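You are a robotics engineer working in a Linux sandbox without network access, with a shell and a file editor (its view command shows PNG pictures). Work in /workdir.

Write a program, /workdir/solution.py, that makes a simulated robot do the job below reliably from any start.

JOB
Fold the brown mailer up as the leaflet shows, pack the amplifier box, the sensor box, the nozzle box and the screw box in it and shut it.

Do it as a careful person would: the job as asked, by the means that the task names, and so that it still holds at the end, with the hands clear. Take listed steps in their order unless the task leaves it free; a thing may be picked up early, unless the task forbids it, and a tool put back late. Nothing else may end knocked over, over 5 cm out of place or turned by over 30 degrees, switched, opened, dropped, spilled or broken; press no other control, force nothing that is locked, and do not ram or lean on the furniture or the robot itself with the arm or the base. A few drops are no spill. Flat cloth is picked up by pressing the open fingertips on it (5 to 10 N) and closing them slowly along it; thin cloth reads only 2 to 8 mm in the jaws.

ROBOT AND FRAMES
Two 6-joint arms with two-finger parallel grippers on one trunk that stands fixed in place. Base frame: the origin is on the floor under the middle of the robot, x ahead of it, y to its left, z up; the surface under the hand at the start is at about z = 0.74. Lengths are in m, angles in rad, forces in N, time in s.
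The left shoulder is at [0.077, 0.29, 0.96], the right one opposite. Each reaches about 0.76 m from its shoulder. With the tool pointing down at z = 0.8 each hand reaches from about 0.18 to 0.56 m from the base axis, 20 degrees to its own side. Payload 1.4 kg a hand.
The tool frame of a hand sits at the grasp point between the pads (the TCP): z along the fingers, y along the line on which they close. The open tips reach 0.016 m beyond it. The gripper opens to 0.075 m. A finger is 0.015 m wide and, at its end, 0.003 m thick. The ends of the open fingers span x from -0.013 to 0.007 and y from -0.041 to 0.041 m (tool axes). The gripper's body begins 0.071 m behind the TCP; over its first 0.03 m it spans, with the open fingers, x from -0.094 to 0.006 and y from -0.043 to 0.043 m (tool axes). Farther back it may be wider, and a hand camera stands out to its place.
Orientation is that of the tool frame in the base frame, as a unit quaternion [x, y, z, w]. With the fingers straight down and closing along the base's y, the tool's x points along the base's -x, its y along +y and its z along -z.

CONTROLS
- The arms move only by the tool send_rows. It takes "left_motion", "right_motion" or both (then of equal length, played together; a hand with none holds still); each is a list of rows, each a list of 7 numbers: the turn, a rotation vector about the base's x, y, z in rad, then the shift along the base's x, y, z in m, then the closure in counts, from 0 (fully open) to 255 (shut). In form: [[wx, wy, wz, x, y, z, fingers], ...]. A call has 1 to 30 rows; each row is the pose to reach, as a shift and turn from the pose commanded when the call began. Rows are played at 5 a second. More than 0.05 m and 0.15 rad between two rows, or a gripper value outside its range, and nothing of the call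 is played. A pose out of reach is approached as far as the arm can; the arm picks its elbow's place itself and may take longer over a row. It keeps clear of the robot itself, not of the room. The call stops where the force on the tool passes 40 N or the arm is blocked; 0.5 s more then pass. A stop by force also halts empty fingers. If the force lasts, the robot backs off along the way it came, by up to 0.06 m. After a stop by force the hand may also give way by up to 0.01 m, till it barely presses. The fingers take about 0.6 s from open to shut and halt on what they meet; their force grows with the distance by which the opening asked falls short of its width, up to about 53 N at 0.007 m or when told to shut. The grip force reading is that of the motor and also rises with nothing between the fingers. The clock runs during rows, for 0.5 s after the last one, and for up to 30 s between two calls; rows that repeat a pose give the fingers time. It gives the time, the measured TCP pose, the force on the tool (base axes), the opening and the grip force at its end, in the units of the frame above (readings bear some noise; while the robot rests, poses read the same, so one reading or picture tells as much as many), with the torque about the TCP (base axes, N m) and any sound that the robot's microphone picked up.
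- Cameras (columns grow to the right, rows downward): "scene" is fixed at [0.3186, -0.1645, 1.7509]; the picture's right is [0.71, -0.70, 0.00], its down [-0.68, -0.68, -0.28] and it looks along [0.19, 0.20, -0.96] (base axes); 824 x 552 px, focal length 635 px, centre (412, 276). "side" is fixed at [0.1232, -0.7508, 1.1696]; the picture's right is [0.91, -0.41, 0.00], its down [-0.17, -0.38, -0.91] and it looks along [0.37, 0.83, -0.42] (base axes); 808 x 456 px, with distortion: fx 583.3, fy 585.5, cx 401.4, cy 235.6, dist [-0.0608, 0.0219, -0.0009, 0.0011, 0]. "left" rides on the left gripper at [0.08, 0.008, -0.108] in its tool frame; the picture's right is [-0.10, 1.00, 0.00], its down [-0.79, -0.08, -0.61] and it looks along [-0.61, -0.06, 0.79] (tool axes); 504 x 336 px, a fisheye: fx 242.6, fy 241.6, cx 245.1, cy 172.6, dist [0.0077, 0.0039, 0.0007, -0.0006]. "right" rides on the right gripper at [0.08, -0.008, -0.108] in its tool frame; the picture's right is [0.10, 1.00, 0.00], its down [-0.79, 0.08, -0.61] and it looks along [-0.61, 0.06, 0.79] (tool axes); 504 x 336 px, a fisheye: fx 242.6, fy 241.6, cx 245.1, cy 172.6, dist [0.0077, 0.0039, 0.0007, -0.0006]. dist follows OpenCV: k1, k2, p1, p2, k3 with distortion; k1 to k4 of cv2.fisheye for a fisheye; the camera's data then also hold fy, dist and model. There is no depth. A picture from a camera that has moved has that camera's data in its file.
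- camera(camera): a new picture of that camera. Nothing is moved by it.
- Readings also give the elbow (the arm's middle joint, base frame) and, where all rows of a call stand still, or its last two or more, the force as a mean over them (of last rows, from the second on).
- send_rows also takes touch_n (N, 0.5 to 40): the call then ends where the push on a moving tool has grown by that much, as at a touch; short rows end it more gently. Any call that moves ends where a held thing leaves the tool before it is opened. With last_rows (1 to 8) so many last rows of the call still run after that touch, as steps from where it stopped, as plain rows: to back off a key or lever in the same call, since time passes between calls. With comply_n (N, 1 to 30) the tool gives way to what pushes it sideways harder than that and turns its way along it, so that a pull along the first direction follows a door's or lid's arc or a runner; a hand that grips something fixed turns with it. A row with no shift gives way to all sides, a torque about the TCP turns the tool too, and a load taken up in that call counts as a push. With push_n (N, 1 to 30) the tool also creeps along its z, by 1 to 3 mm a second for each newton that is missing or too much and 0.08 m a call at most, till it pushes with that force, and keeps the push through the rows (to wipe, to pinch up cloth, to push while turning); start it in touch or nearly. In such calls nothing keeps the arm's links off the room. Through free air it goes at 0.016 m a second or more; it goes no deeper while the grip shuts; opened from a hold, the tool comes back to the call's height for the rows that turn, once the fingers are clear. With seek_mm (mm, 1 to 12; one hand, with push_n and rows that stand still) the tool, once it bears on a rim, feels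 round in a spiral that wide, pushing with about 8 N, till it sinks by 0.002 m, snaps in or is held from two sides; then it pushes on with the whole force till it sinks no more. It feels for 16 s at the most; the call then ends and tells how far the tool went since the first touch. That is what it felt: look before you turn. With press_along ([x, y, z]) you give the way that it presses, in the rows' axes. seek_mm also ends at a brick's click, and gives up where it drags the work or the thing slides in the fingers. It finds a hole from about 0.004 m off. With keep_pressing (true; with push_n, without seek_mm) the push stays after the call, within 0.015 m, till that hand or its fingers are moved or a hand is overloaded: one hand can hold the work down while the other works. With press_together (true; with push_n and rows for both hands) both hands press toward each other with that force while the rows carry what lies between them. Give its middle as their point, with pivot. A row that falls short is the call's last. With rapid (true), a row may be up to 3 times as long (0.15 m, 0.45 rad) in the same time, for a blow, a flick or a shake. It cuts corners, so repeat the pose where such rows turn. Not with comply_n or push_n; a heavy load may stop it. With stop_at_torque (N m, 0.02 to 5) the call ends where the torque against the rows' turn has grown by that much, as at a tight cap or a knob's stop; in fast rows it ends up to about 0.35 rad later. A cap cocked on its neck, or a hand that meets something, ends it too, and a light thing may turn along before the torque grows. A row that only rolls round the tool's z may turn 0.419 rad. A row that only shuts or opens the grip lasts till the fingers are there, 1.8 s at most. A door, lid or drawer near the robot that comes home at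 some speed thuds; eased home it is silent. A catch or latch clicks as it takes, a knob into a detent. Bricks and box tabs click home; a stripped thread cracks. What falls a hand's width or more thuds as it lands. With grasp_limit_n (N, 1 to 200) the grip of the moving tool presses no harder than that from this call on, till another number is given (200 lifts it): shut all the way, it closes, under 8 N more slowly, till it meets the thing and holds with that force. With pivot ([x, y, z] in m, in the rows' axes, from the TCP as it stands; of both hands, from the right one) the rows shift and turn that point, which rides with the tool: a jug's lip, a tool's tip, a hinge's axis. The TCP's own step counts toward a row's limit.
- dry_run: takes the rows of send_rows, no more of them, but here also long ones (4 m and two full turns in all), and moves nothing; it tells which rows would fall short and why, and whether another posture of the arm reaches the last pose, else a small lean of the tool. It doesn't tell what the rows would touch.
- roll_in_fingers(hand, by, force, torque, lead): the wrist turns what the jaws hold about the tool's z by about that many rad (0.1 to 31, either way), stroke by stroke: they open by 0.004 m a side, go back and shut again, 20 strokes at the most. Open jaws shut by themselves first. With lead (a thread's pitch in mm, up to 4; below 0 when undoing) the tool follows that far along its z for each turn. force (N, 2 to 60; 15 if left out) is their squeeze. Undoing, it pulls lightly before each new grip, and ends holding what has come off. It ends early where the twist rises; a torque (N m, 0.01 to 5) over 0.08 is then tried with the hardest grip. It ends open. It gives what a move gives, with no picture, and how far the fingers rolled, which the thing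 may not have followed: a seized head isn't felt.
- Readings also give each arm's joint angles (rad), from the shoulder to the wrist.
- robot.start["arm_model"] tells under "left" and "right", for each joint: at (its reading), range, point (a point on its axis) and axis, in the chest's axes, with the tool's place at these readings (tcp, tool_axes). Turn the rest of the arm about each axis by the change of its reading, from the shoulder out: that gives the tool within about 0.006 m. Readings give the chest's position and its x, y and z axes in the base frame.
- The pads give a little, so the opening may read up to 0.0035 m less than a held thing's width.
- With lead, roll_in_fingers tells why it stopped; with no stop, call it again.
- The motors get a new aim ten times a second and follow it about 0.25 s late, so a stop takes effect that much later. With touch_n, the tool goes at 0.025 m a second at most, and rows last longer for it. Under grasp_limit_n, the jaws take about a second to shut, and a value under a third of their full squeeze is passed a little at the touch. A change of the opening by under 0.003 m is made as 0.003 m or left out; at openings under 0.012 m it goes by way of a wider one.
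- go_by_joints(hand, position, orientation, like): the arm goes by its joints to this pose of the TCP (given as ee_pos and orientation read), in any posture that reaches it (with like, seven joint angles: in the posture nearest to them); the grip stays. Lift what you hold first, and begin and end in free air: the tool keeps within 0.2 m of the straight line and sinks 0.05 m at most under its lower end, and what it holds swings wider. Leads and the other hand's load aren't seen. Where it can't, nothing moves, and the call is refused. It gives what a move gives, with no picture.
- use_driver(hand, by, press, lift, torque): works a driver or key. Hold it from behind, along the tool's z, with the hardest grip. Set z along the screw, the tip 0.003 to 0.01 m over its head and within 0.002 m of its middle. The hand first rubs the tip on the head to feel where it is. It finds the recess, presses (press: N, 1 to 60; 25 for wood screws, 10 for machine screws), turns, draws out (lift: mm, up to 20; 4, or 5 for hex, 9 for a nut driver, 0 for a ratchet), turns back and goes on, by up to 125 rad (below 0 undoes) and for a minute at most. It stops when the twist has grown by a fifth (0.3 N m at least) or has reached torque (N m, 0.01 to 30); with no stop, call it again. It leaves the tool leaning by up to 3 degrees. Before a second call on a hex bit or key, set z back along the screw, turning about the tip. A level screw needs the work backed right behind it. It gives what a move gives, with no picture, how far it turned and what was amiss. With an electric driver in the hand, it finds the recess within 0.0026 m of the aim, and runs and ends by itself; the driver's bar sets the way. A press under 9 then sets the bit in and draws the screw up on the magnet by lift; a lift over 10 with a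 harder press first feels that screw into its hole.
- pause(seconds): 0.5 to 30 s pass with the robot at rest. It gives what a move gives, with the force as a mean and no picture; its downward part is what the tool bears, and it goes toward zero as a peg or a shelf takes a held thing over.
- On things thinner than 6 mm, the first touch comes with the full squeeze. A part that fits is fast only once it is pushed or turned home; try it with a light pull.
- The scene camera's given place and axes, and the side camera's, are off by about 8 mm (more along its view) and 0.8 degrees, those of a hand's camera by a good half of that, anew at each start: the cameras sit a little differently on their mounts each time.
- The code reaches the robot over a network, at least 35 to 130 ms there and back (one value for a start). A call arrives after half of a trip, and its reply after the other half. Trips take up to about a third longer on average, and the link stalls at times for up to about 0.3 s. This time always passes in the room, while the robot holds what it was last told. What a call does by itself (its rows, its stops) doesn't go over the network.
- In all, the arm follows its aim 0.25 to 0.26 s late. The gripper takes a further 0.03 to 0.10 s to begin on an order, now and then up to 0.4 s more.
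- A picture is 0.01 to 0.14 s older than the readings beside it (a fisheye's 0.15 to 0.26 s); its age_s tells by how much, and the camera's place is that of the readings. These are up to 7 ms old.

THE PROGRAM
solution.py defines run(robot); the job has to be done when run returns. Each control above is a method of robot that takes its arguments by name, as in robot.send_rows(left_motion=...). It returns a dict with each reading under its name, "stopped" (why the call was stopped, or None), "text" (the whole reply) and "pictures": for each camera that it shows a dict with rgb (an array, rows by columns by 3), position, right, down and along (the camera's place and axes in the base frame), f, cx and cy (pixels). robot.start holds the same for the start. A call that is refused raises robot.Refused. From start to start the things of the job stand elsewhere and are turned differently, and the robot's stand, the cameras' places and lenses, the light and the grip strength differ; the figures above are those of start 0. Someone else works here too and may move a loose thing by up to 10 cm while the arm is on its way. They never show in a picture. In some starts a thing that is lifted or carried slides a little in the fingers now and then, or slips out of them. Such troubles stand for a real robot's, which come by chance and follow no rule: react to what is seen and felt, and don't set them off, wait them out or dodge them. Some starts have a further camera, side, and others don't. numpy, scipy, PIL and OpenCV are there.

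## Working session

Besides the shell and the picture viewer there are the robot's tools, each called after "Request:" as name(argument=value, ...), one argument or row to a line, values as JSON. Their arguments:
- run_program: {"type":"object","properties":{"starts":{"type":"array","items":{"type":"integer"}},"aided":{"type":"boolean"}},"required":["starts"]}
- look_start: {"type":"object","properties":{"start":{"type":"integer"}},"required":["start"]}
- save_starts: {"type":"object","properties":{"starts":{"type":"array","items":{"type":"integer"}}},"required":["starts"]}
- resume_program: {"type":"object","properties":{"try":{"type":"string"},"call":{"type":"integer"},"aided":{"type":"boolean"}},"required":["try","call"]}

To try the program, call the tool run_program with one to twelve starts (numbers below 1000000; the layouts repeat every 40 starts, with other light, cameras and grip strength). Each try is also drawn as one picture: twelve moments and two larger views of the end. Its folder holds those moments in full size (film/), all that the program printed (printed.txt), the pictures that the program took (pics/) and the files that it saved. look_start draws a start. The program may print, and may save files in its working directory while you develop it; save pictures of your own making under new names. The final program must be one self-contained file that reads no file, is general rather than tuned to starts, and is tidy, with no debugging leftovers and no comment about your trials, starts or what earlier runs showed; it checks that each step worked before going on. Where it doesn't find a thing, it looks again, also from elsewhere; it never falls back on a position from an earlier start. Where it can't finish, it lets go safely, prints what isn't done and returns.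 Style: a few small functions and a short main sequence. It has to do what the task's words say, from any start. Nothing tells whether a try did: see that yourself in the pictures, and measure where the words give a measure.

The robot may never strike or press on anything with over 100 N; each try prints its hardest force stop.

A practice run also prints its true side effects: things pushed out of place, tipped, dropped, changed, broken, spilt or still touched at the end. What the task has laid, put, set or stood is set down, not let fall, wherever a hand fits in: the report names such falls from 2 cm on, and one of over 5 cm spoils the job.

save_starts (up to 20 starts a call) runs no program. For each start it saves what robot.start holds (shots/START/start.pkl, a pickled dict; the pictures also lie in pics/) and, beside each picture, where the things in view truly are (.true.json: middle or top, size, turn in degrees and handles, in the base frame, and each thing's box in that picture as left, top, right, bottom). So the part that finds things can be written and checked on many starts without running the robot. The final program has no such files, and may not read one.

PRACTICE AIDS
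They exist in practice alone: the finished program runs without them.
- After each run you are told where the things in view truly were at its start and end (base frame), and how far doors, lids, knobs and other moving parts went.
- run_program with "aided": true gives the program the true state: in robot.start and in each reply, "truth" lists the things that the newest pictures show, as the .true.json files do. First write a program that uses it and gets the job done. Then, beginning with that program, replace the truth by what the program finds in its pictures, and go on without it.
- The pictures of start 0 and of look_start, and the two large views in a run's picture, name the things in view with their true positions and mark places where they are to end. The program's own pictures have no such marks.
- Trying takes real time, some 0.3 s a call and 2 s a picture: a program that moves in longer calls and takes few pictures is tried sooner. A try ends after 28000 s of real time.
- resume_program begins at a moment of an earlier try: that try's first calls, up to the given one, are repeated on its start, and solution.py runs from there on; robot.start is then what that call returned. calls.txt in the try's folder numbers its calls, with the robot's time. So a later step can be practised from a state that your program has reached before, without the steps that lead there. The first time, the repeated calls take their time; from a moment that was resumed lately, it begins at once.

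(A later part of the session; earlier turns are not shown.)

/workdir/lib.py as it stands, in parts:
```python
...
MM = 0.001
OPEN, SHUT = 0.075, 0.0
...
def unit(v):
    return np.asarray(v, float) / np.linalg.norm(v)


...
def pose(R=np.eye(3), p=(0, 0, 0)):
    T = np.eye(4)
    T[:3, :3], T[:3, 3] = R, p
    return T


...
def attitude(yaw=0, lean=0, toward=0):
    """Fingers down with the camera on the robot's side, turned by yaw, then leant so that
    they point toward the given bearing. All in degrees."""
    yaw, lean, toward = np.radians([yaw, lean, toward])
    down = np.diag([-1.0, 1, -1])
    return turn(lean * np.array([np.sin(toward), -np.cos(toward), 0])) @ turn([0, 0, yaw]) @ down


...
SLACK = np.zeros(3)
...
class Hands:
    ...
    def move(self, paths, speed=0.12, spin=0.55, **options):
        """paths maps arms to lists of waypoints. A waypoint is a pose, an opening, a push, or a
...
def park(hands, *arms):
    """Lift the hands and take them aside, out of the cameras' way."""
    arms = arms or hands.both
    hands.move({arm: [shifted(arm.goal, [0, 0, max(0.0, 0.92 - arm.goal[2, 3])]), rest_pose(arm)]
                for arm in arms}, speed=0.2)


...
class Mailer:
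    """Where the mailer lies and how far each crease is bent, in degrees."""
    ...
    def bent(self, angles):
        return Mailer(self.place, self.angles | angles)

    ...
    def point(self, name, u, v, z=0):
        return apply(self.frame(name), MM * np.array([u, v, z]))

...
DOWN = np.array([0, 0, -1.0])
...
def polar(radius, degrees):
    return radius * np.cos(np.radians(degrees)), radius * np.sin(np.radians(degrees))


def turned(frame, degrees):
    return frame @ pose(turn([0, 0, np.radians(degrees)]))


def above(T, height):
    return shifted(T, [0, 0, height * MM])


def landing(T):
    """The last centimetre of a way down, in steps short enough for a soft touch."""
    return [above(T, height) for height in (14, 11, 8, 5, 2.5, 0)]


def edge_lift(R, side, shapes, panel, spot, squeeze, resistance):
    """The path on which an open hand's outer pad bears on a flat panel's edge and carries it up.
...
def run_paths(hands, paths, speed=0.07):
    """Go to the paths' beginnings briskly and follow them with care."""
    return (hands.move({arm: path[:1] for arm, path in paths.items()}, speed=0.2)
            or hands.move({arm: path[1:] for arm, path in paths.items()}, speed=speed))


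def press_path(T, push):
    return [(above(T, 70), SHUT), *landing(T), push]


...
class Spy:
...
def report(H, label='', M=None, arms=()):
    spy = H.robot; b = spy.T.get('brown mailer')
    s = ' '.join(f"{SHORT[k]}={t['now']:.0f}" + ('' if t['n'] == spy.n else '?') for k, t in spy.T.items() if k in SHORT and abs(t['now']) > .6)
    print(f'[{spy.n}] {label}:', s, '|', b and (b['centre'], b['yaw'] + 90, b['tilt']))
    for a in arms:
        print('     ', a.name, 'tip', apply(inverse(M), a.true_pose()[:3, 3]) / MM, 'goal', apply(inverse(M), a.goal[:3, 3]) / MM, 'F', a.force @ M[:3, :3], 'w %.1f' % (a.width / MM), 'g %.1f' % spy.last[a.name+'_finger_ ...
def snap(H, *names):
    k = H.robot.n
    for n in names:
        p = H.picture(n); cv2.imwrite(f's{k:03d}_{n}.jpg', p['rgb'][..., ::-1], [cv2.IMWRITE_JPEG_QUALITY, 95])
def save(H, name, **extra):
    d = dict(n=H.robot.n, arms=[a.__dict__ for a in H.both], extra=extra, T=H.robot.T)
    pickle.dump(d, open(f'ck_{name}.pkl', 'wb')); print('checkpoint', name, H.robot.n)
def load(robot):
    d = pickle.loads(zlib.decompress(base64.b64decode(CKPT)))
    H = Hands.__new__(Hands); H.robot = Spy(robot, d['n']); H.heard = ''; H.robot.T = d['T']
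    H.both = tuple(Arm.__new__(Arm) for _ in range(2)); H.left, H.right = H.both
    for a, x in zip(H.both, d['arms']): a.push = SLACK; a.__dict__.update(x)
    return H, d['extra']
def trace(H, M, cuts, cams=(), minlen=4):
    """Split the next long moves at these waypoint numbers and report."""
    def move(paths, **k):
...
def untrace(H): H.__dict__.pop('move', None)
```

```bash
cd /workdir; cat src/e_model.py src/g_fold.py src/dev.py mk.py
```

```text
# ---------------------------------------------------------------- the mailer's panels

def mirrored(half):
    return half + [(u, -v) for u, v in reversed(half)]


def panel_table():
    """Each panel's parent, a point of its crease, its outward direction and its outline, in mm."""
    panels = {
        "floor": (None, (0, 0), (1, 0), mirrored([(-54, 93.2), (54, 93.2)])),
        "front": ("floor", (-54, 0), (-1, 0), mirrored([(-101.5, 0.1), (-104, 6.5), (-111.7, 9.5), (-111.7, 90), (-54, 90)])),
        "back": ("floor", (54, 0), (1, 0), mirrored([(54, 90), (112, 90)])),
        "lid": ("back", (112, 0), (1, 0), mirrored([(112, 82), (217, 82)])),
        "flap": ("lid", (217, 0), (1, 0), mirrored([(217, 78.5), (250, 78.5), (263.5, 73), (270, 58)]))}
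    ear = [(57, 90), (57, 136), (61, 140.5), (94, 140.5), (108, 116), (110, 90)]
    for name, parent, crease, outline in (
            ("front ear", "front", 90, [(-u, v) for u, v in ear]),
            ("back ear", "back", 90, ear),
            ("wing", "lid", 82, [(114.5, 82), (117, 94), (122, 104), (131, 114), (143, 123), (159, 132),
                                 (194, 132), (209.5, 84.5), (209.5, 82)]),
            ("outer", "floor", 93.2, [(-55.3, 93.2), (-55.3, 151.3), (55.3, 151.3), (55.3, 93.2)]),
            ("top", "outer", 151.3, [(-51.5, 151.3), (-51.5, 158.1), (51.5, 158.1), (51.5, 151.3)]),
            ("inner", "top", 158.1, [(-51.3, 158.1), (-48.8, 214.5), (48.8, 214.5), (51.3, 158.1)])):
        for side in (1, -1):
            panels[name, side] = (parent if parent in panels else (parent, side), (0, side * crease), (0, side),
                                  [(u, side * v) for u, v in outline])
    return panels


PANELS = panel_table()


class Mailer:
    """Where the mailer lies and how far each crease is bent, in degrees."""

    def __init__(self, place, angles=None):
        self.place, self.angles = place, {name: 0.0 for name in PANELS} | (angles or {})

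    def bent(self, angles):
        return Mailer(self.place, self.angles | angles)

    def frame(self, name):
        """What takes a panel's points from where they lie in the flat blank to where they are."""
        parent, point, (du, dv), _ = PANELS[name]
        if parent is None:
            return self.place
        return self.frame(parent) @ about(np.r_[point, 1.5] * MM, [dv, -du, 0], np.radians(self.angles[name]))

    def point(self, name, u, v, z=0):
        return apply(self.frame(name), MM * np.array([u, v, z]))

    def outward(self, name):
        return self.frame(name)[:3, :2] @ PANELS[name][2]

    def normal(self, name):
        """The way a panel moves as it is folded."""
        return self.frame(name)[:3, 2]
# ---------------------------------------------------------------- folding

DOWN = np.array([0, 0, -1.0])


def at(frame, x, y, z, yaw=0, lean=0, toward=0, pad=0.0):
    """A hand's pose in a frame, in mm and degrees. With pad, the place is that of the point so
    far along the closing line, as a rule one fingertip."""
    return frame @ pose(attitude(yaw, lean, toward), MM * np.array([x, y, z])) @ pose(p=[0, -pad * MM, 0])


def along(frame, *force):
    return frame[:3, :3] @ np.array(force, float)


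def polar(radius, degrees):
    return radius * np.cos(np.radians(degrees)), radius * np.sin(np.radians(degrees))


def turned(frame, degrees):
    return frame @ pose(turn([0, 0, np.radians(degrees)]))


def above(T, height):
    return shifted(T, [0, 0, height * MM])


def landing(T):
    """The last centimetre of a way down, in steps short enough for a soft touch."""
    return [above(T, height) for height in (14, 11, 8, 5, 2.5, 0)]


def edge_lift(R, side, shapes, panel, spot, squeeze, resistance):
    """The path on which an open hand's outer pad bears on a flat panel's edge and carries it up.
    shapes are the mailers that it passes through."""
    def hand(shape, out=0.0):
        return pose(R, shape.point(panel, *spot) + out * MM * shapes[0].outward(panel) - R[:, 1] * side * OPEN / 2)

    first, inward = shapes[0], -shapes[0].outward(panel)
    path = [(above(hand(first, 7), 50), OPEN), *landing(hand(first, 7)), 2 * DOWN,
            (hand(first), squeeze / 2 * inward + 2 * DOWN), (hand(first, -2), squeeze * inward + DOWN)]
    path += [(hand(shape, -2), resistance * shape.normal(panel) - squeeze * shape.outward(panel))
             for shape in shapes[1:]]
    return path + [(hand(shapes[-2], 8), SLACK), above(hand(shapes[-2], 35), 10)]


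def hook(R, shape, panel, spot, depth, force):
    """A waypoint for shut fingers that lean under a panel, their tips so far past a point of it."""
    flank = unit(-R[:, 2] + [0, 0, 0.25])
    outward = shape.outward(panel)
    level = unit(np.cross(np.cross([0, 0, 1], outward) if abs(outward[2]) < 0.99 else shape.normal(panel)[[1, 0, 2]] * [1, -1, 0], [0, 0, 1]))
    steep = shape.normal(panel)[2] < np.sqrt(1 - flank[2] ** 2)
    way = outward if steep else level * np.sqrt(1 - flank[2] ** 2) + [0, 0, flank[2]]
    tip = shape.point(panel, *spot) - depth * MM * way
    tip[2] = max(tip[2], TABLE + 0.002)
    return pose(R, tip), force * (shape.normal(panel) - 0.5 * (way - outward) @ [0, 0, 1] * outward)


def run_paths(hands, paths, speed=0.07):
    """Go to the paths' beginnings briskly and follow them with care."""
    return (hands.move({arm: path[:1] for arm, path in paths.items()}, speed=0.2)
            or hands.move({arm: path[1:] for arm, path in paths.items()}, speed=speed))


def press_path(T, push):
    return [(above(T, 70), SHUT), *landing(T), push]


def drag(hands, points, places, force=5):
    """Press each hand's shut fingers on a point of the mailer and take it through these places."""
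    paths = {}
    for arm, point in points.items():
        R = attitude(-90 * arm.side, 20, -90 * arm.side)
        track = [pose(R, apply(place, np.r_[point, CARD + MM])) for place in places]
        down = np.array([0, 0, -force])
        paths[arm] = [(above(track[0], 70), SHUT), *landing(track[0]), down]
        paths[arm] += [(B, down + 0.55 * force * unit(B[:3, 3] - A[:3, 3])) for A, B in zip(track, track[1:])]
        paths[arm] += [track[-1], down, SLACK, above(track[-1], 70)]
    hands.move({arm: path[:1] for arm, path in paths.items()}, speed=0.2)
    hands.move({arm: path[1:] for arm, path in paths.items()}, speed=0.08)


SPOTS = MM * np.array([(u, side * v) for u, v in ((-83, 115), (83, 115), (0, 135), (0, 180), (175, 105), (240, 50))
                       for side in (1, -1)])


def stroke(hands, mailer, goal, near, force=7):
    """Drag the flat blank toward a goal, turning it by 50 degrees at most. The fingers hold best
    on small panels far from the middle."""
    share = min(1, np.radians(50) / (gap(mailer, goal)[1] + 1e-9))
    places = [between(mailer, goal, t) for t in np.linspace(0, share, 7)]
    tracks = np.array([apply(place, np.c_[SPOTS, np.zeros(len(SPOTS))]) for place in places])
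    beyond = np.maximum(0, near - tracks[..., 0].min(0)) + np.maximum(0, tracks[..., 0].max(0) - 0.56)
    points = {arm: SPOTS[np.argmax((arm.side * tracks[..., 1]).min(0) - 10 * beyond)] for arm in hands.both}
    print([p / MM for p in points.values()])
    drag(hands, points, places, force)
# ---- dev only
import pickle, base64, zlib
np.set_printoptions(precision=1, suppress=True, linewidth=200)
class Spy:
    def __init__(s, robot, n=0):
        s.r, s.n, s.start, s.Refused, s.T, s.log, s.last = robot, n, robot.start, robot.Refused, {}, [], robot.start
        s.note(robot.start)
    def note(s, r):
        for t in r.get('truth', []): s.T[t['name'].replace('brown mailer ', '')] = dict(t, n=s.n)
    def __getattr__(s, k):
        def f(**a):
            s.n += 1
            r = getattr(s.r, k)(**a); s.note(r)
            if 'left_force' in r: s.last = r
            if r.get('stopped'): print('  STOP', s.n, k, r['stopped'])
            odd = [l for l in r['text'].split('\n') if k != 'camera' and not l.startswith(('left_', 'right_', 'chest', 'time_s', 'left joints', 'right joints', 'stops so far'))]
            if odd: print('  TXT', s.n, odd)
            return r
        return f
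SHORT = {'front wall':'F','back wall':'B','lid':'lid','tuck flap':'flap'}
for _s in ('left','right'):
    for _a,_b in (('front ear','fe'),('back ear','be'),('outer wall','o'),('wall top','t'),('inner wall','i'),('lid wing','w')): SHORT[_s+' '+_a]=_s[0].upper()+_b
def true_mailer(spy):
    b = spy.T['brown mailer']; return flat(*b['centre'][:2], np.radians(b['yaw'] + 90))
def report(H, label='', M=None, arms=()):
    spy = H.robot; b = spy.T.get('brown mailer')
    s = ' '.join(f"{SHORT[k]}={t['now']:.0f}" + ('' if t['n'] == spy.n else '?') for k, t in spy.T.items() if k in SHORT and abs(t['now']) > .6)
    print(f'[{spy.n}] {label}:', s, '|', b and (b['centre'], b['yaw'] + 90, b['tilt']))
    for a in arms:
        print('     ', a.name, 'tip', apply(inverse(M), a.true_pose()[:3, 3]) / MM, 'goal', apply(inverse(M), a.goal[:3, 3]) / MM, 'F', a.force @ M[:3, :3], 'w %.1f' % (a.width / MM), 'g %.1f' % spy.last[a.name+'_finger_force'], 'rot %.1f' % np.degrees(gap(a.goal, a.true_pose())[1]))
def snap(H, *names):
    k = H.robot.n
    for n in names:
        p = H.picture(n); cv2.imwrite(f's{k:03d}_{n}.jpg', p['rgb'][..., ::-1], [cv2.IMWRITE_JPEG_QUALITY, 95])
def save(H, name, **extra):
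    d = dict(n=H.robot.n, arms=[a.__dict__ for a in H.both], extra=extra, T=H.robot.T)
    pickle.dump(d, open(f'ck_{name}.pkl', 'wb')); print('checkpoint', name, H.robot.n)
def load(robot):
    d = pickle.loads(zlib.decompress(base64.b64decode(CKPT)))
    H = Hands.__new__(Hands); H.robot = Spy(robot, d['n']); H.heard = ''; H.robot.T = d['T']
    H.both = tuple(Arm.__new__(Arm) for _ in range(2)); H.left, H.right = H.both
    for a, x in zip(H.both, d['arms']): a.push = SLACK; a.__dict__.update(x)
    return H, d['extra']
def trace(H, M, cuts, cams=(), minlen=4):
    """Split the next long moves at these waypoint numbers and report."""
    def move(paths, **k):
        n = max(map(len, paths.values()))
        if n < minlen: return Hands.move(H, paths, **k)
        cs = [0] + [c for c in cuts if c < n] + [n]
        for a, b in zip(cs, cs[1:]):
            r = Hands.move(H, {arm: p[a:b] or [arm.goal] for arm, p in paths.items()}, **k)
            if cams: snap(H, *cams)
            report(H, 'wp%d' % b, M, list(paths))
            if r: return r
    H.move = move
def untrace(H): H.__dict__.pop('move', None)
# usage: mk.py exp.py [checkpoint.pkl]
import sys,glob,base64,zlib,pickle
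s=''.join(open(f).read() for f in sorted(glob.glob('/workdir/src/[a-z]_*.py')))
open('/workdir/lib.py','w').write(s+open('/workdir/src/dev.py').read())
if len(sys.argv)>1:
    s+=open('/workdir/src/dev.py').read()
    if len(sys.argv)>2:
        b=open(sys.argv[2],'rb').read(); s+=f"CKPT={base64.b64encode(zlib.compress(b))!r}\n"; print('resume at call',pickle.loads(b)['n'])
    s+=open(sys.argv[1]).read(); compile(s,'s','exec'); open('/workdir/solution.py','w').write(s)
```

```bash
cd /workdir; cat exp.py; cat runs/038_start8/printed.txt; ls runs/038_start8 runs/038_start8/film
```

```text
def run(robot):
    H,X=load(robot); L,R=H.both; cam=X['cam']; m=Mailer(X['M'])
    lid,fr=R,L; W=turned(m.place,-90*lid.side); v=25*lid.side
    att=lambda a,lean: W[:3,:3]@attitude(0,lean,-90*a.side)
    u=m.place[:3,0]
    # A1
    run_paths(H,{lid:press_path(pose(att(lid,45),m.point('back',72,v,4)),12*DOWN-2*u)})
    report(H,'held',W,[lid])
    shapes=[Mailer(m.place@about(np.array([.054,0,.0015]),[0,1,0],np.radians(a))) for a in range(0,41,5)]
    p=edge_lift(att(fr,7),fr.side,shapes,'front',(-111.7,v),7,2.3)
    run_paths(H,{fr:p[:-2]}); snap(H,'left'); report(H,'up',W,[L,R])
    H.move({fr:p[-2:]},speed=.07); snap(H,'side'); report(H,'released',W,[L,R])
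    save(H,'A1',M=m.place,cam=cam)
[65] held:  | ([0.432, 0.058, 0.742], 269.0, 0)
      right tip [-30.6 -74.3  -1.2] goal [-25. -72.   4.] F [-1.3 -2.4 13.3] w 0.0 g 38.8 rot 1.3
[68] up:  | ([0.432, 0.058, 0.742], 269.0, 0)
      left tip [-22.6   1.2 110.8] goal [-25.   34.7 111.4] F [-6.   4.7 -2.5] w 74.5 g 0.1 rot 6.3
      right tip [-30.3 -74.7  -1.5] goal [-25. -72.   4.] F [-0.8 -2.  14. ] w 0.0 g 39.1 rot 1.3
[70] released:  | ([0.432, 0.058, 0.742], 269.0, 0)
      left tip [-26.2  78.2 108.4] goal [-25.   80.4 109.9] F [ 5.2 -2.7 -0.9] w 74.5 g 0.0 rot 0.7
      right tip [-30.3 -74.7  -1.5] goal [-25. -72.   4.] F [-0.6 -2.6 14.1] w 0.0 g 39.1 rot 1.3
checkpoint A1 70
runs/038_start8:
calls.txt
ck_A1.pkl
film
film.png
pics
printed.txt
s067_left.jpg
s069_side.jpg
solution.py

runs/038_start8/film:
00_100s.png
01_100s.png
02_100s.png
03_100s.png
04_100s.png
05_107s.png
06_107s.png
07_116s.png
08_116s.png
09_116s.png
10_118s.png
11_118s.png
```

```bash
cd /workdir; cat src/c_vision.py src/d_calib.py; cat mont.py geo.py
```

```text
# ---------------------------------------------------------------- cameras

class View:
    """A picture with its camera's lens and pose."""

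    def __init__(self, data, T=None):
        self.data, self.rgb = data, data["rgb"]
        self.given = pose(square(np.c_[data["right"], data["down"], data["along"]]), data["position"])
        self.T = self.given if T is None else T
        colour = self.rgb.astype(np.float32) + 8
        self.grey = cv2.GaussianBlur(colour.mean(2), (0, 0), 0.6)
        self.brown = cv2.GaussianBlur((colour[..., 0] - colour[..., 2]) / colour.sum(2), (0, 0), 0.7)

    def project(self, points, T=None):
        x, y, z = np.moveaxis(apply(inverse(self.T if T is None else T), points), -1, 0)
        d = self.data
        if d.get("model") == "fisheye":
            r = np.hypot(x, y) + 1e-12
            angle = np.arctan2(r, z)
            scale = angle * np.polyval(np.r_[d["dist"][::-1], 1], angle ** 2) / r
            a, b = x * scale, y * scale
        else:
            a, b = x / np.maximum(z, 0.01), y / np.maximum(z, 0.01)
            if "dist" in d:
                k1, k2, p1, p2, k3 = d["dist"]
                r2 = np.minimum(a * a + b * b, 2)
                scale = np.polyval([k3, k2, k1, 1], r2)
                a, b = (a * scale + 2 * p1 * a * b + p2 * (r2 + 2 * a * a),
                        b * scale + p1 * (r2 + 2 * b * b) + 2 * p2 * a * b)
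        return np.stack([d["cx"] + d["f"] * a, d["cy"] + d.get("fy", d["f"]) * b], -1)

    def inside(self, pixels, border=3):
        height, width = self.grey.shape
        return ((pixels > border) & (pixels < [width - border, height - border])).all(-1)

    def sample(self, image, pixels):
        return map_coordinates(image, [pixels[..., 1] - 0.5, pixels[..., 0] - 0.5], order=1, mode="nearest")

    def plan(self, image, xs, ys, z=TABLE):
        """The picture as seen from straight above, on a level plane: rows are x, columns y."""
        x, y = np.meshgrid(xs, ys, indexing="ij")
        pixels = (self.project(np.stack([x, y, np.full_like(x, z)], -1)) - 0.5).astype(np.float32)
        return cv2.remap(image, pixels[..., 0], pixels[..., 1], cv2.INTER_LINEAR)


def nudge(T, x):
    return pose(turn(x[:3]) @ T[:3, :3], T[:3, 3] + x[3:])


# ---------------------------------------------------------------- the flat blank

HALF_OUTLINE = MM * np.array([
    (-101.5, 0), (-104, 6.5), (-111.7, 9.5), (-111.7, 90), (-110, 90), (-108, 116), (-94, 140.5),
    (-61, 140.5), (-57, 136), (-57, 91.5), (-55.3, 91.5), (-55.3, 152.5), (-51.5, 153),
    (-48.8, 214.5), (-37, 214.5), (-37, 217.5), (-21, 217.5), (-21, 214.5), (21, 214.5),
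    (21, 217.5), (37, 217.5), (37, 214.5), (48.8, 214.5), (51.5, 153), (55.3, 152.5),
    (55.3, 91.5), (57, 91.5), (57, 136), (61, 140.5), (94, 140.5), (108, 116), (110, 90),
    (112, 90), (112, 83), (114.5, 83), (117, 94), (122, 104), (131, 114), (143, 123), (159, 132),
    (194, 132), (209.5, 84.5), (217, 83), (217, 78.5), (250, 78.5), (263.5, 73), (270, 58), (270, 0)])
OUTLINE = np.r_[HALF_OUTLINE, HALF_OUTLINE[-2:0:-1] * [1, -1]]


def within(polygon, point):
    """How far a point lies inside a polygon; below zero outside."""
    return cv2.pointPolygonTest(np.float32(polygon / MM), tuple(map(float, point / MM)), True) * MM


def rim_points(polygon, step=0.004):
    """Points along a polygon's longer sides, with their outward normals."""
    found = []
    for a, b in zip(polygon, np.roll(polygon, -1, 0)):
        length, along = np.linalg.norm(b - a), unit(b - a)
        normal = np.array([-along[1], along[0]])
        if length > 0.012:
            found += [np.r_[a + along * t, normal] for t in np.arange(0.003, length - 0.002, step)]
    found = np.array([f for f in found if within(polygon, f[:2] + 0.006 * f[2:]) < -0.003])
    return found[:, :2], found[:, 2:]


RIM, RIM_NORMALS = rim_points(OUTLINE)


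def rim_hits(view, camera, reach):
    """Where brown ends near the blank's outline, for a camera pose in the blank's frame."""
    facing = ((camera[:2, 3] - RIM) * RIM_NORMALS).sum(1) > 0
    points = np.c_[RIM, np.where(facing, 0.0005, CARD)]
    pixels = view.project(points, camera)
    out = np.c_[RIM_NORMALS, np.zeros(len(RIM))] * MM
    along = view.project(points + np.cross(out, [0, 0, 1]), camera) - pixels
    normals = along[:, ::-1] * [1, -1] / np.linalg.norm(along, axis=1)[:, None]
    normals *= np.sign((normals * (view.project(points + out, camera) - pixels)).sum(1))[:, None]
    offsets = np.arange(-reach - 2, reach + 2.01, 0.25)
    line = pixels[:, None] + normals[:, None] * offsets[None, :, None]
    brown, grey = view.sample(view.brown, line), view.sample(view.grey, line)
    fall = (brown[:, :-16] - brown[:, 16:] > 0.07) & (grey[:, 16:] > 0.6 * grey[:, :-16])
    slope = (brown[:, 5:-11] - brown[:, 11:-5]) * fall
    good = (slope.max(1) > 0) & view.inside(pixels)
    hits = pixels + normals * offsets[slope.argmax(1) + 8][:, None]
    return points[good], hits[good], normals[good]


def fit_outline(view, camera, place, size, reaches):
    """Fit the numbers x so that the outline, seen from place(camera, x), lies on the picture's.
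    Returns the camera's pose in the blank's frame and how many points agree."""
    for reach in reaches:
        points, hits, normals = rim_hits(view, camera, reach)
        if len(points) < 30:
            return camera, 0
        fit = least_squares(lambda x: ((view.project(points, place(camera, x)) - hits) * normals).sum(1),
                            np.zeros(size), loss="cauchy", f_scale=max(0.5, reach / 5), x_scale="jac")
        camera = place(camera, fit.x)
    return camera, int((np.abs(fit.fun) < 1).sum())


def slide(camera, x):
    return pose(turn([0, 0, x[2]]), [x[0], x[1], 0]) @ camera


def find_blank(view):
    """The flat blank's pose in a picture from above, or None."""
    cell, half = 0.004, 72
    xs, ys = np.arange(-0.15, 1.0, cell), np.arange(-0.7, 0.7, cell)
    bright = view.grey > 0.45 * np.median(view.grey[view.grey > np.percentile(view.grey, 50)])
    brown = view.plan(np.clip((view.brown - 0.09) / 0.05, -1, 1).astype(np.float32) * bright, xs, ys)
    best = -np.inf, None
    for yaw in np.radians(np.arange(0, 360, 4)):
        shape = np.zeros((2 * half + 1,) * 2, np.float32)
        corners = OUTLINE @ turn([0, 0, yaw])[:2, :2].T / cell + half
        cv2.fillPoly(shape, [np.int32(np.round(corners[:, ::-1]))], 1)
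        shape = 2 * shape - cv2.dilate(shape, np.ones((13, 13)))
        _, score, _, (j, i) = cv2.minMaxLoc(cv2.matchTemplate(brown, shape, cv2.TM_CCORR))
        if score > best[0]:
            best = score, flat(xs[i + half], ys[j + half], yaw)
    camera, agree = fit_outline(view, inverse(best[1]) @ view.T, slide, 3, (10, 6, 4))
    return view.T @ inverse(camera) if agree > 60 else None


# ---------------------------------------------------------------- calibration

APEX = np.array([0.0045, 0.0025, 0.0])
LOOKS = [(0, 0, 0, 30, 40), (50, 35, -60, 0, 90), (-40, 30, -120, 20, 100), (-75, 45, -90, -10, 60),
         (-30, 40, -20, -30, -20), (40, 25, 30, -20, -40), (85, 15, -90, 10, -10), (0, 40, -70, 50, -30),
         (-55, 10, 60, -10, 110), (20, 20, 150, 0, 130)]


def rest_pose(arm):
    return pose(attitude(), [0.24, 0.44 * arm.side, 0.95])


def park(hands, *arms):
    """Lift the hands and take them aside, out of the cameras' way."""
    arms = arms or hands.both
    hands.move({arm: [shifted(arm.goal, [0, 0, max(0.0, 0.92 - arm.goal[2, 3])]), rest_pose(arm)]
                for arm in arms}, speed=0.2)


def find_apex(views, guess):
    """The pixel of a fingertip's point, which stays dark in all of a hand's pictures."""
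    grey = np.median([v.grey for v in views], 0)
    column, row = np.int32(guess)
    patch = cv2.resize(grey[row - 16:row + 20, column - 16:column + 16], None, fx=8, fy=8,
                       interpolation=cv2.INTER_CUBIC)
    dark = patch < (np.percentile(patch, 4) + np.percentile(patch, 70)) / 2
    _, labels, stats, _ = cv2.connectedComponentsWithStats(np.uint8(dark))
    rows, columns = np.nonzero(labels == 1 + stats[1:, cv2.CC_STAT_AREA].argmax())
    top = rows < rows.min() + 12
    return np.array([column - 16 + (columns[top].mean() + 0.5) / 8, row - 16 + rows.min() / 8])


def fit_lens(views, nominal):
    """The hand camera's true pose on the hand, from where it sees the open fingertips."""
    tips = np.array([APEX * [1, s, 1] + [0, s * OPEN / 2, 0] for s in (-1, 1)])
    seen = np.array([find_apex(views, p) for p in views[0].project(tips, nominal)])
    fit = least_squares(lambda x: np.r_[(views[0].project(tips, nudge(nominal, x)) - seen).ravel() / 0.3,
                                        x[:3] / 0.004, x[3:] / 0.003], np.zeros(6))
    return nudge(nominal, fit.x)


def look_poses(arm, blank):
    """Varied poses from which the hand's camera sees the blank."""
    for yaw, lean, toward, dx, dy in LOOKS:
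        place = [min(blank[0, 3], 0.44) + dx * MM, blank[1, 3] + dy * MM * arm.side, TABLE + 0.09]
        for back in np.arange(0, 0.13, 0.02):
            T = pose(attitude(yaw * arm.side, lean, toward * arm.side),
                     place + back * np.array([-0.5, arm.side, 0]))
            if arm.solve(T, arm.home, margin=0.08)[1] < MM:
                yield T
                break


def survey(hands, arm, blank):
    """Look at the blank from many postures. Returns the joints and camera pose for each."""
    views, shots, lags = [], [], []
    friction, arm.friction = arm.friction, np.zeros(6)
    for T in look_poses(arm, blank):
        before = arm.goal_joints
        try:
            hands.jump(arm, T)
        except hands.robot.Refused:
            arm.goal_joints = before
            continue
        view = View(hands.picture(arm.name))
        views.append(view)
        lags.append(arm.goal_joints - arm.offset - arm.joints)
        nominal = inverse(arm.reading) @ view.given
        guess = inverse(blank) @ view.given
        if shots:
            guess = inverse(blank) @ drift @ view.given
        camera, agree = fit_outline(view, guess, slide, 3, (30, 18))
        camera, agree = fit_outline(view, camera, nudge, 6, (14, 8, 4, 3, 2))
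        if agree > 90:
            shots.append((arm.joints, camera))
            drift = blank @ camera @ inverse(view.given)
    if len(shots) < 4:
        raise Failed(f"the {arm.name} camera did not see the blank often enough")
    arm.friction = 0.9 * (friction + 2 * np.median(np.abs(lags), 0)) / 3
    arm.lens = fit_lens(views, nominal)
    return shots


def fit_arms(arms, shots, blank):
    """Fit both arms' joint offsets and the blank's pose to the surveys."""
    def residuals(x):
        place = flat(*x[:3])
        out = [(x[:3] - start) / [0.02, 0.02, 0.05]]
        for arm, e in zip(arms, x[3:].reshape(2, -1)):
            out += [e[:6] / 0.025, e[6:9] / 0.002, e[9:12] / 0.005, e[12:] / 0.0007]
            for joints, camera in shots[arm]:
                seen = place @ camera @ inverse(arm.lens) @ pose(turn(e[9:12]), e[12:])
                told = shifted(arm.chain(joints + e[:6])[0], e[6:9])
                out += [(seen[:3, 3] - told[:3, 3]) / 0.0011, turn_of(seen[:3, :3] @ told[:3, :3].T) / 0.006]
        return np.concatenate(out)

    start = np.r_[blank[:2, 3], yaw_of(blank)]
    x = least_squares(residuals, np.r_[start, np.zeros(30)], loss="soft_l1", f_scale=1.5).x
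    for arm, e in zip(arms, x[3:].reshape(2, -1)):
        arm.goal_joints = arm.goal_joints - arm.offset + e[:6]
        arm.offset, arm.base = e[:6], e[6:9]
        arm.lens = inverse(pose(turn(e[9:12]), e[12:])) @ arm.lens
        arm.goal = arm.forward(arm.goal_joints)
    return flat(*x[:3])


def calibrate(hands):
    """Use the blank as a target to correct the arms and the scene camera.
    Returns the blank's pose and the scene camera's."""
    for arm in hands.both:
        hands.jump(arm, rest_pose(arm))
    scene = View(hands.picture("scene"))
    blank = find_blank(scene)
    if blank is None:
        raise Failed("the blank was not found")
    shots = {}
    for arm in hands.both:
        shots[arm] = survey(hands, arm, blank)
        hands.jump(arm, rest_pose(arm))
    true_blank = fit_arms(hands.both, shots, blank)
    camera, _ = fit_outline(scene, inverse(blank) @ scene.T, nudge, 6, (4, 3, 2))
    return true_blank, true_blank @ camera


import sys,glob
from PIL import Image, ImageDraw
def mont(files,out,cols=3,w=560,crop=None):
    ims=[Image.open(f).convert('RGB') for f in files]
    if crop: ims=[m.crop(crop) for m in ims]
    h=max(int(m.height*w/m.width) for m in ims)
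    W=Image.new('RGB',(cols*w,-(-len(ims)//cols)*h))
    for i,(m,f) in enumerate(zip(ims,files)):
        m=m.resize((w,int(m.height*w/m.width)),Image.LANCZOS); ImageDraw.Draw(m).text((4,4),f.split('/')[-1],fill=(255,255,0))
        W.paste(m,((i%cols)*w,(i//cols)*h))
    W.save(out)
if __name__=='__main__':
    cols=int(sys.argv[1]); w=int(sys.argv[2]); a=sys.argv[3:]; crop=None
    if ',' in a[0]: crop=tuple(map(int,a[0].split(','))); a=a[1:]
    mont(a,'/workdir/v/m.png',cols,w,crop)
import numpy as np, cv2, json, pickle
def project(p, X):
    X=np.asarray(X,float); d=X-np.asarray(p['position'])
    x=d@np.asarray(p['right']); y=d@np.asarray(p['down']); z=d@np.asarray(p['along'])
    f=p['f']; fy=p.get('fy',f); m=p.get('model')
    if m=='fisheye':
        r=np.hypot(x,y)+1e-12; th=np.arctan2(r,z); k=p['dist']; t2=th*th
        s=th*(1+t2*(k[0]+t2*(k[1]+t2*(k[2]+t2*k[3]))))/r
        a,b=x*s,y*s
    else:
        a,b=x/z,y/z
        if 'dist' in p:
            k1,k2,p1,p2,k3=p['dist']; r2=a*a+b*b; s=1+r2*(k1+r2*(k2+r2*k3))
            a,b=a*s+2*p1*a*b+p2*(r2+2*a*a), b*s+p1*(r2+2*b*b)+2*p2*a*b
    return np.stack([p['cx']+f*a,p['cy']+fy*b],-1)
def truth(i):
    T={}
    for c in ['scene','side','left','right']:
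        try: d=json.load(open(f'/workdir/shots/{i}/pics/000_{c}.true.json'))
        except Exception: continue
        for t in d['things']: T[t['name']]=t
    return T
def start(i): return pickle.load(open(f'/workdir/shots/{i}/start.pkl','rb'))
```

View /workdir/start0/pics/000_scene.png

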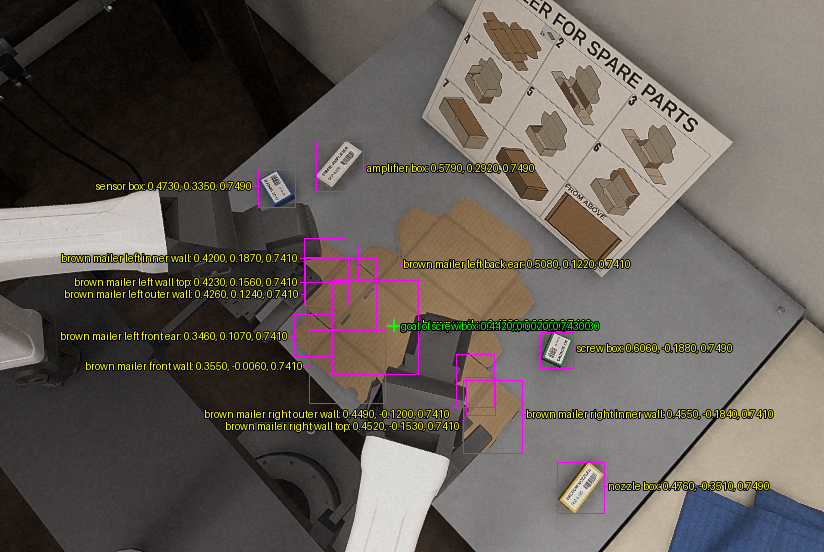

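```bash
cd /workdir
cat > exp.py <<'E'
def run(robot):
    H,X=load(robot); L,R=H.both; cam=X['cam']; m=Mailer(X['M'])
    lid,fr=R,L; W=turned(m.place,-90*lid.side); v=0
    att=lambda a,lean: W[:3,:3]@attitude(0,lean,-90*a.side)
    u=m.place[:3,0]
    run_paths(H,{fr:press_path(pose(att(fr,55),m.point('floor',-20,v,4)),13*DOWN+2*u)})
    report(H,'held',W,[fr])
    shapes=[m.bent({'back':a*.75,'lid':a*.3}) for a in [0,2,4,7,10,15,20,25,30,35,40]]
    p=edge_lift(att(lid,7),lid.side,shapes,'flap',(270,v),9,1)
    trace(H,W,[9,10,12,14,16],['right'])
    H.move({lid:p[:-2]},speed=.07); untrace(H); snap(H,'right'); report(H,'up',W,[L,R])
    H.move({lid:p[-2:]},speed=.07); snap(H,'side'); report(H,'released',W,[L,R])
    save(H,'A1',M=m.place,cam=cam)
E
python3 mk.py exp.py runs/036_start8/ck_A.pkl
```

```text
resume at call 63
```

Request:
resume_program(
  try="036_start8",
  call=63,
  aided=true,
)

```text
start 8: the program ran to its end; ended at 124 s after 18 calls; force stops 0; side effects: parcel is still touched; picture: runs/039_start8/film.png
truly, at the start (base frame, m): brown mailer middle [0.401, 0.007, 0.741], turned -88.0 degrees; amplifier box middle [0.462, 0.265, 0.749], turned 133.0 degrees; brown mailer inside top [0.405, 0.007, 0.743], turned -88.0 degrees; sensor box middle [0.324, 0.325, 0.749], turned 123.0 degrees; nozzle box middle [0.532, -0.334, 0.749], turned -128.0 degrees; screw box middle [0.513, -0.239, 0.749], turned -66.0 degrees; brown mailer left front ear middle [0.315, 0.118, 0.741], turned to -0.0 degrees (shut 90.0, open 0.0); brown mailer left wall top middle [0.396, 0.162, 0.741], turned to 0.0 degrees (shut 90.0, open 0.0); brown mailer left inner wall middle [0.395, 0.194, 0.741], turned to 0.0 degrees (shut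 90.0, open 0.0); brown mailer left outer wall middle [0.397, 0.13, 0.741], turned to -0.0 degrees (shut 90.0, open 0.0); brown mailer front wall middle [0.318, 0.005, 0.741], turned to 0.0 degrees (shut 90.0, open 0.0); brown mailer left back ear middle [0.479, 0.123, 0.741], turned to 0.0 degrees (shut 90.0, open 0.0); brown mailer back wall middle [0.484, 0.01, 0.741], turned to -0.0 degrees (shut 90.0, open 0.0); blue t-shirt middle [0.478, -0.602, 0.73], its own corners (two of the hem, then the upper outer ends) [[0.555, -0.418, 0.722], [0.627, -0.493, 0.722], [0.454, -0.602, 0.733], [0.508, -0.618, 0.729]], the middle of its top edge [0.684, -0.715, 0.732], 29% lying open; brown mailer right front ear middle [0.322, -0.109, 0.741], turned to -0.0 degrees (shut 90.0, open 0.0); brown mailer left lid wing middle [0.562, 0.115, 0.741], turned to 0.0 degrees (shut 90.0, open 0.0)
truly, at the end (base frame, m): brown mailer middle [0.432, 0.059, 0.741], turned 179.0 degrees; amplifier box middle [0.468, 0.269, 0.749], turned 144.0 degrees; brown mailer inside top [0.432, 0.055, 0.743], turned 179.0 degrees; sensor box middle [0.324, 0.325, 0.749], turned 123.0 degrees; nozzle box middle [0.532, -0.334, 0.749], turned -128.0 degrees; screw box middle [0.513, -0.239, 0.749], turned -66.0 degrees; brown mailer front wall middle [0.433, 0.142, 0.742], turned to 0.3 degrees (shut 90.0, open 0.0); brown mailer back wall middle [0.431, -0.024, 0.741], turned to -0.0 degrees (shut 90.0, open 0.0); brown mailer right front ear middle [0.319, 0.143, 0.742], turned to 0.2 degrees (shut 90.0, open 0.0); brown mailer left front ear middle [0.547, 0.139, 0.742], turned to 0.2 degrees (shut 90.0, open 0.0); brown mailer right outer wall middle [0.309, 0.061, 0.742], turned to 0.1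 degrees (shut 90.0, open 0.0); brown mailer left outer wall middle [0.554, 0.058, 0.742], turned to 0.1 degrees (shut 90.0, open 0.0); brown mailer tuck flap middle [0.428, -0.183, 0.745], turned to 0.4 degrees (shut 90.0, open 0.0); brown mailer right wall top middle [0.277, 0.062, 0.742], turned to 0.0 degrees (shut 90.0, open 0.0); brown mailer left wall top middle [0.587, 0.057, 0.742], turned to -0.1 degrees (shut 90.0, open 0.0); brown mailer right back ear middle [0.317, -0.021, 0.742], turned to 0.1 degrees (shut 90.0, open 0.0)
truly, parts that move: brown mailer left front ear turns from 90 (shut) to 0 (open) degrees: -0 at the start, -0 to 0.2 on the way, 0.2 at the end; brown mailer left wall top turns from 90 (shut) to 0 (open) degrees: 0 at the start, -0.1 to 0 on the way, -0.1 at the end; brown mailer left inner wall turns from 90 (shut) to 0 (open) degrees: 0 at the start, 0 to 0 on the way, 0 at the end; brown mailer left outer wall turns from 90 (shut) to 0 (open) degrees: -0 at the start, -0 to 0.1 on the way, 0.1 at the end; brown mailer front wall turns from 90 (shut) to 0 (open) degrees: 0 at the start, 0 to 0.3 on the way, 0.3 at the end; brown mailer left back ear turns from 90 (shut) to 0 (open) degrees: 0 at the start, 0 to 0.1 on the way, 0.1 at the end; brown mailer back wall turns from 90 (shut) to 0 (open) degrees: -0 at the start, -0 to 8.8 on the way, -0 at the end; brown mailer right front ear turns from 90 (shut) to 0 (open) degrees: -0 at the start, -0 to 0.2 on the way, 0.2 at the end
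[65] held:  | ([0.432, 0.058, 0.741], 269.0, 0)
      left tip [-4.4 21.  -4.7] goal [ 0. 20.  4.] F [-1.8  1.  12.3] w 0.0 g 40.0 rot 1.3
[68] wp9:  | ([0.432, 0.058, 0.741], 269.0, 0)
      right tip [  -3.8 -229.9    1.9] goal [   0.  -232.8    4.6] F [-7.5 -8.   2. ] w 72.9 g 1.9 rot 1.2
[70] wp10:  | ([0.432, 0.059, 0.741], 269.0, 0)
      right tip [  -3.4 -227.1    2.5] goal [   0.  -230.8    4.6] F [ -4.9 -10.3   1.1] w 73.3 g 3.9 rot 1.4
[72] wp12: B=2 lid=3 | ([0.432, 0.059, 0.741], 269.0, 0)
      right tip [  -2.  -226.4   18.8] goal [   0.  -230.4   19.2] F [-0.  -8.1 -2.7] w 73.3 g 3.4 rot 1.2
[74] wp14: B=5 lid=6 flap=1 | ([0.432, 0.059, 0.741], 269.0, 0)
      right tip [  -2.6 -223.6   38.2] goal [   0.  -227.9   41. ] F [-1.3 -7.9 -2.2] w 73.1 g 3.3 rot 1.2
[76] wp16: B=9 lid=12 flap=5 | ([0.432, 0.059, 0.741], 269.0, 0)
      right tip [  -2.8 -215.2   72. ] goal [   0.  -218.8   76.3] F [ 4.5 -6.5 -2.2] w 73.1 g 2.8 rot 0.9
[78] wp20: lid=2 flap=5? | ([0.432, 0.059, 0.741], 269.0, 0)
      right tip [   2.  -149.8  133. ] goal [  -0.  -183.4  139.7] F [-11.4  -4.9  -3. ] w 72.5 g 0.1 rot 5.7
[79] up: lid=2 flap=5? | ([0.432, 0.059, 0.741], 269.0, 0)
      left tip [-3.2 21.5 -4.2] goal [ 0. 20.  4.] F [-2.2  2.8 12.8] w 0.0 g 39.3 rot 1.2
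      right tip [   2.  -149.8  133. ] goal [  -0.  -183.4  139.7] F [-11.4  -4.9  -3. ] w 72.5 g 0.1 rot 5.7
[81] released: lid=2? | ([0.432, 0.059, 0.741], 269.0, 0)
      left tip [-3.3 21.3 -3.9] goal [ 0. 20.  4.] F [-2.5  3.1 13.1] w 0.0 g 39.4 rot 1.1
      right tip [  -0.5 -228.1  133.1] goal [   0.  -231.3  135.1] F [ 1.3  1.1 -0. ] w 72.5 g 0.0 rot 0.8
checkpoint A1 81
```

```bash
cd /workdir; cat > exp.py <<'E'
def run(robot):
    H,X=load(robot); L,R=H.both; cam=X['cam']; m=Mailer(X['M'])
    lid,fr=R,L; W=turned(m.place,-90*lid.side); v=0
    att=lambda a,lean: W[:3,:3]@attitude(0,lean,-90*a.side)
    u=m.place[:3,0]
    run_paths(H,{fr:press_path(pose(att(fr,55),m.point('floor',-20,v,4)),13*DOWN+4*u)})
    report(H,'held',W,[fr])
    shapes=[m.bent({'back':min(a*.35,13),'lid':a-min(a*.35,13),'flap':min(a*.2,7)}) for a in [0,3,7,12,18,24,30,36,42,48]]
    Rr=att(lid,7); hinge=m.point('back',54,v,1.5); C=12
    hand=lambda s,out=0: pose(Rr,s.point('flap',270+out,v)-Rr[:,1]*lid.side*OPEN/2)
    p=[(above(hand(m,7),50),OPEN),*landing(hand(m,7)),3*DOWN,(hand(m),-6*u+3*DOWN),(hand(m,-2),-C*u+2*DOWN)]
    run_paths(H,{lid:p}); report(H,'contact',W,[lid])
    p=[]
    for s in shapes[1:]:
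        d=hinge-s.point('flap',270,v); d[2]*=.6
        p.append((hand(s,-2),C*unit(d)))
    H.move({lid:p},speed=.1); report(H,'up',W,[lid]); snap(H,'right'); report(H,'up',W,[L,R])
    H.move({lid:[SLACK,hand(shapes[4],25)]},speed=.1); snap(H,'side','right'); report(H,'released',W,[L,R])
    save(H,'A1',M=m.place,cam=cam)
E
python3 mk.py exp.py runs/036_start8/ck_A.pkl
```

```text
resume at call 63
```

Request:
resume_program(
  try="036_start8",
  call=63,
  aided=true,
)

```text
start 8: the program ran to its end; ended at 117 s after 9 calls; force stops 0; side effects: parcel is still touched; picture: runs/040_start8/film.png
truly, at the start (base frame, m): brown mailer middle [0.401, 0.007, 0.741], turned -88.0 degrees; amplifier box middle [0.462, 0.265, 0.749], turned 133.0 degrees; brown mailer inside top [0.405, 0.007, 0.743], turned -88.0 degrees; sensor box middle [0.324, 0.325, 0.749], turned 123.0 degrees; nozzle box middle [0.532, -0.334, 0.749], turned -128.0 degrees; screw box middle [0.513, -0.239, 0.749], turned -66.0 degrees; brown mailer left front ear middle [0.315, 0.118, 0.741], turned to -0.0 degrees (shut 90.0, open 0.0); brown mailer left wall top middle [0.396, 0.162, 0.741], turned to 0.0 degrees (shut 90.0, open 0.0); brown mailer left inner wall middle [0.395, 0.194, 0.741], turned to 0.0 degrees (shut 90.0, open 0.0); brown mailer left outer wall middle [0.397, 0.13, 0.741], turned to -0.0 degrees (shut 90.0, open 0.0); brown mailer front wall middle [0.318, 0.005, 0.741], turned to 0.0 degrees (shut 90.0, open 0.0); brown mailer left back ear middle [0.479, 0.123, 0.741], turned to 0.0 degrees (shut 90.0, open 0.0); brown mailer back wall middle [0.484, 0.01, 0.741], turned to -0.0 degrees (shut 90.0, open 0.0); blue t-shirt middle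 [0.478, -0.602, 0.73], its own corners (two of the hem, then the upper outer ends) [[0.555, -0.418, 0.722], [0.627, -0.493, 0.722], [0.454, -0.602, 0.733], [0.508, -0.618, 0.729]], the middle of its top edge [0.684, -0.715, 0.732], 29% lying open; brown mailer right front ear middle [0.322, -0.109, 0.741], turned to -0.0 degrees (shut 90.0, open 0.0); brown mailer left lid wing middle [0.562, 0.115, 0.741], turned to 0.0 degrees (shut 90.0, open 0.0)
truly, at the end (base frame, m): brown mailer middle [0.432, 0.074, 0.741], turned 179.0 degrees; amplifier box middle [0.468, 0.269, 0.749], turned 144.0 degrees; brown mailer inside top [0.432, 0.07, 0.743], turned 179.0 degrees; sensor box middle [0.324, 0.325, 0.749], turned 123.0 degrees; nozzle box middle [0.532, -0.334, 0.749], turned -128.0 degrees; screw box middle [0.513, -0.239, 0.749], turned -66.0 degrees; brown mailer tuck flap middle [0.429, -0.163, 0.776], turned to 0.5 degrees (shut 90.0, open 0.0); brown mailer front wall middle [0.433, 0.157, 0.742], turned to 0.3 degrees (shut 90.0, open 0.0); brown mailer back wall middle [0.431, -0.009, 0.741], turned to -0.0 degrees (shut 90.0, open 0.0); brown mailer right outer wall middle [0.31, 0.076, 0.742], turned to 0.8 degrees (shut 90.0, open 0.0); brown mailer left outer wall middle [0.555, 0.072, 0.742], turned to 0.1 degrees (shut 90.0, open 0.0); brown mailer lid middle [0.43, -0.088, 0.755], turned to 15.1 degrees (shut 90.0, open 0.0); brown mailer right front ear middle [0.32, 0.158, 0.742], turned to 0.4 degrees (shut 90.0, open 0.0); brown mailer left front ear middle [0.547, 0.154, 0.742], turned to 0.3 degrees (shut 90.0, open 0.0); brown mailer right back ear middle [0.317, -0.006, 0.742], turned to 0.4 degrees (shut 90.0, open 0.0); brown mailer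 left back ear middle [0.545, -0.009, 0.742], turned to 0.3 degrees (shut 90.0, open 0.0)
truly, parts that move: brown mailer left front ear turns from 90 (shut) to 0 (open) degrees: -0 at the start, -0 to 0.3 on the way, 0.3 at the end; brown mailer left wall top turns from 90 (shut) to 0 (open) degrees: 0 at the start, -0.1 to 0 on the way, -0.1 at the end; brown mailer left inner wall turns from 90 (shut) to 0 (open) degrees: 0 at the start, 0 to 0 on the way, 0 at the end; brown mailer left outer wall turns from 90 (shut) to 0 (open) degrees: -0 at the start, -0 to 0.3 on the way, 0.1 at the end; brown mailer front wall turns from 90 (shut) to 0 (open) degrees: 0 at the start, 0 to 0.3 on the way, 0.3 at the end; brown mailer left back ear turns from 90 (shut) to 0 (open) degrees: 0 at the start, 0 to 0.3 on the way, 0.3 at the end; brown mailer back wall turns from 90 (shut) to 0 (open) degrees: -0 at the start, -0 to 4.5 on the way, -0 at the end; brown mailer right front ear turns from 90 (shut) to 0 (open) degrees: -0 at the start, -0 to 0.5 on the way, 0.4 at the end
[65] held:  | ([0.432, 0.058, 0.741], 269.0, 0)
      left tip [-2.6 20.  -3.8] goal [ 0. 20.  4.] F [-4.9  2.1 12.8] w 0.0 g 40.0 rot 1.2
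[67] contact:  | ([0.432, 0.067, 0.741], 269.0, 0)
      right tip [  -3.8 -218.8    3.6] goal [   0.  -230.8    4.6] F [ -1.1 -10.1  -1.2] w 75.0 g 2.5 rot 2.5
[68] up: B=4 Ro=1 lid=47 flap=7 | ([0.432, 0.074, 0.741], 269.0, 0)
      right tip [  -1.1 -148.9  135.4] goal [   0.  -174.   138.1] F [-4.  -6.   1.6] w 74.8 g 1.6 rot 3.4
[69] up: B=4 Ro=1 lid=47 flap=7 | ([0.432, 0.074, 0.741], 269.0, 0)
      left tip [-3.  20.2 -3.6] goal [ 0. 20.  4.] F [-2.2  2.3 12.1] w 0.0 g 38.6 rot 0.9
      right tip [  -1.1 -148.9  135.4] goal [   0.  -174.   138.1] F [-4.  -6.   1.6] w 74.8 g 1.6 rot 3.4
[72] released: Ro=1 lid=15 | ([0.432, 0.074, 0.741], 269.0, 0)
      left tip [-3.2 20.3 -4. ] goal [ 0. 20.  4.] F [-3.2  4.3 13.6] w 0.0 g 38.9 rot 0.9
      right tip [  -1.3 -248.2   71.1] goal [   0.  -247.4   72.2] F [4.9 1.7 0.2] w 74.5 g 0.0 rot 0.5
checkpoint A1 72
```

```bash
cd /workdir; cat > exp.py <<'E'
def run(robot):
    H,X=load(robot); L,R=H.both; cam=X['cam']; m=Mailer(X['M'])
    lid,fr=R,L; W=turned(m.place,-90*lid.side); v=0
    att=lambda a,lean: W[:3,:3]@attitude(0,lean,-90*a.side)
    u=m.place[:3,0]
    run_paths(H,{fr:press_path(pose(att(fr,58),m.point('floor',-25,v,4)),15*DOWN+5*u)})
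    shapes=[m.bent({'back':min(a*.3,5),'lid':a-min(a*.3,5),'flap':min(a*.3,7)}) for a in [0,3,7,12,18,24,30,36]]
    Rr=att(lid,7); hinge=m.point('back',54,v,1.5); C=10.5
    hand=lambda s,out=0: pose(Rr,s.point('flap',270+out,v)-Rr[:,1]*lid.side*OPEN/2)
    p=[(above(hand(m,7),50),OPEN),*landing(hand(m,7)),3*DOWN,(hand(m),-6*u+3*DOWN),(hand(m,-2),-C*u+2*DOWN)]
    run_paths(H,{lid:p}); report(H,'contact',W,[lid])
    p=[]
    for s in shapes[1:]:
        d=hinge-s.point('flap',270,v); d[2]*=.6
        p.append((hand(s,-2),C*unit(d)))
    H.move({lid:p},speed=.1); snap(H,'right'); report(H,'up',W,[R])
    H.move({lid:[SLACK,hand(shapes[3],25)]},speed=.1); snap(H,'right'); report(H,'released',W,[R])
    def st(phi,r,lean,F):
        c,s=polar(1,phi); return pose(att(lid,lean),hinge+r*MM*(c*u-s*DOWN)),F*(-s*u-c*DOWN)
    H.move({lid:[(st(12,270,50,0)[0],SHUT),st(2,250,60,0),st(.5,235,60,0),st(.5,195,60,0)]},speed=.1); snap(H,'side'); report(H,'under',W,[R])
    H.move({lid:[st(a,195,60,1.5) for a in (10,20,30,45,60)]},speed=.12); snap(H,'side'); report(H,'60',W,[R])
    H.move({lid:[st(70,170,60,2),st(80,140,60,2.5),st(95,115,55,3),st(110,105,50,3.5),st(125,100,45,3.5),st(138,100,40,3.5)]},speed=.12); snap(H,'side'); report(H,'138',W,[L,R])
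    H.move({fr:[SLACK,fr.goal@pose(p=[0,0,-.04]),fr.goal@pose(p=[0,0,-.2])]}); snap(H,'side'); report(H,'left',W,[R])
    H.move({lid:[st(150,100,35,4),st(162,100,30,5),st(170,100,30,6),st(175,100,30,12)]},speed=.07); snap(H,'side'); report(H,'flat',W,[R])
    H.move({lid:[st(170,100,30,0),st(140,110,35,0),st(110,120,45,0),st(80,130,55,0),st(60,170,55,0)]},speed=.12); park(H); snap(H,'side','scene'); report(H,'done',W)
    save(H,'B',M=m.place,cam=cam)
E
python3 mk.py exp.py runs/036_start8/ck_A.pkl
```

```text
resume at call 63
```

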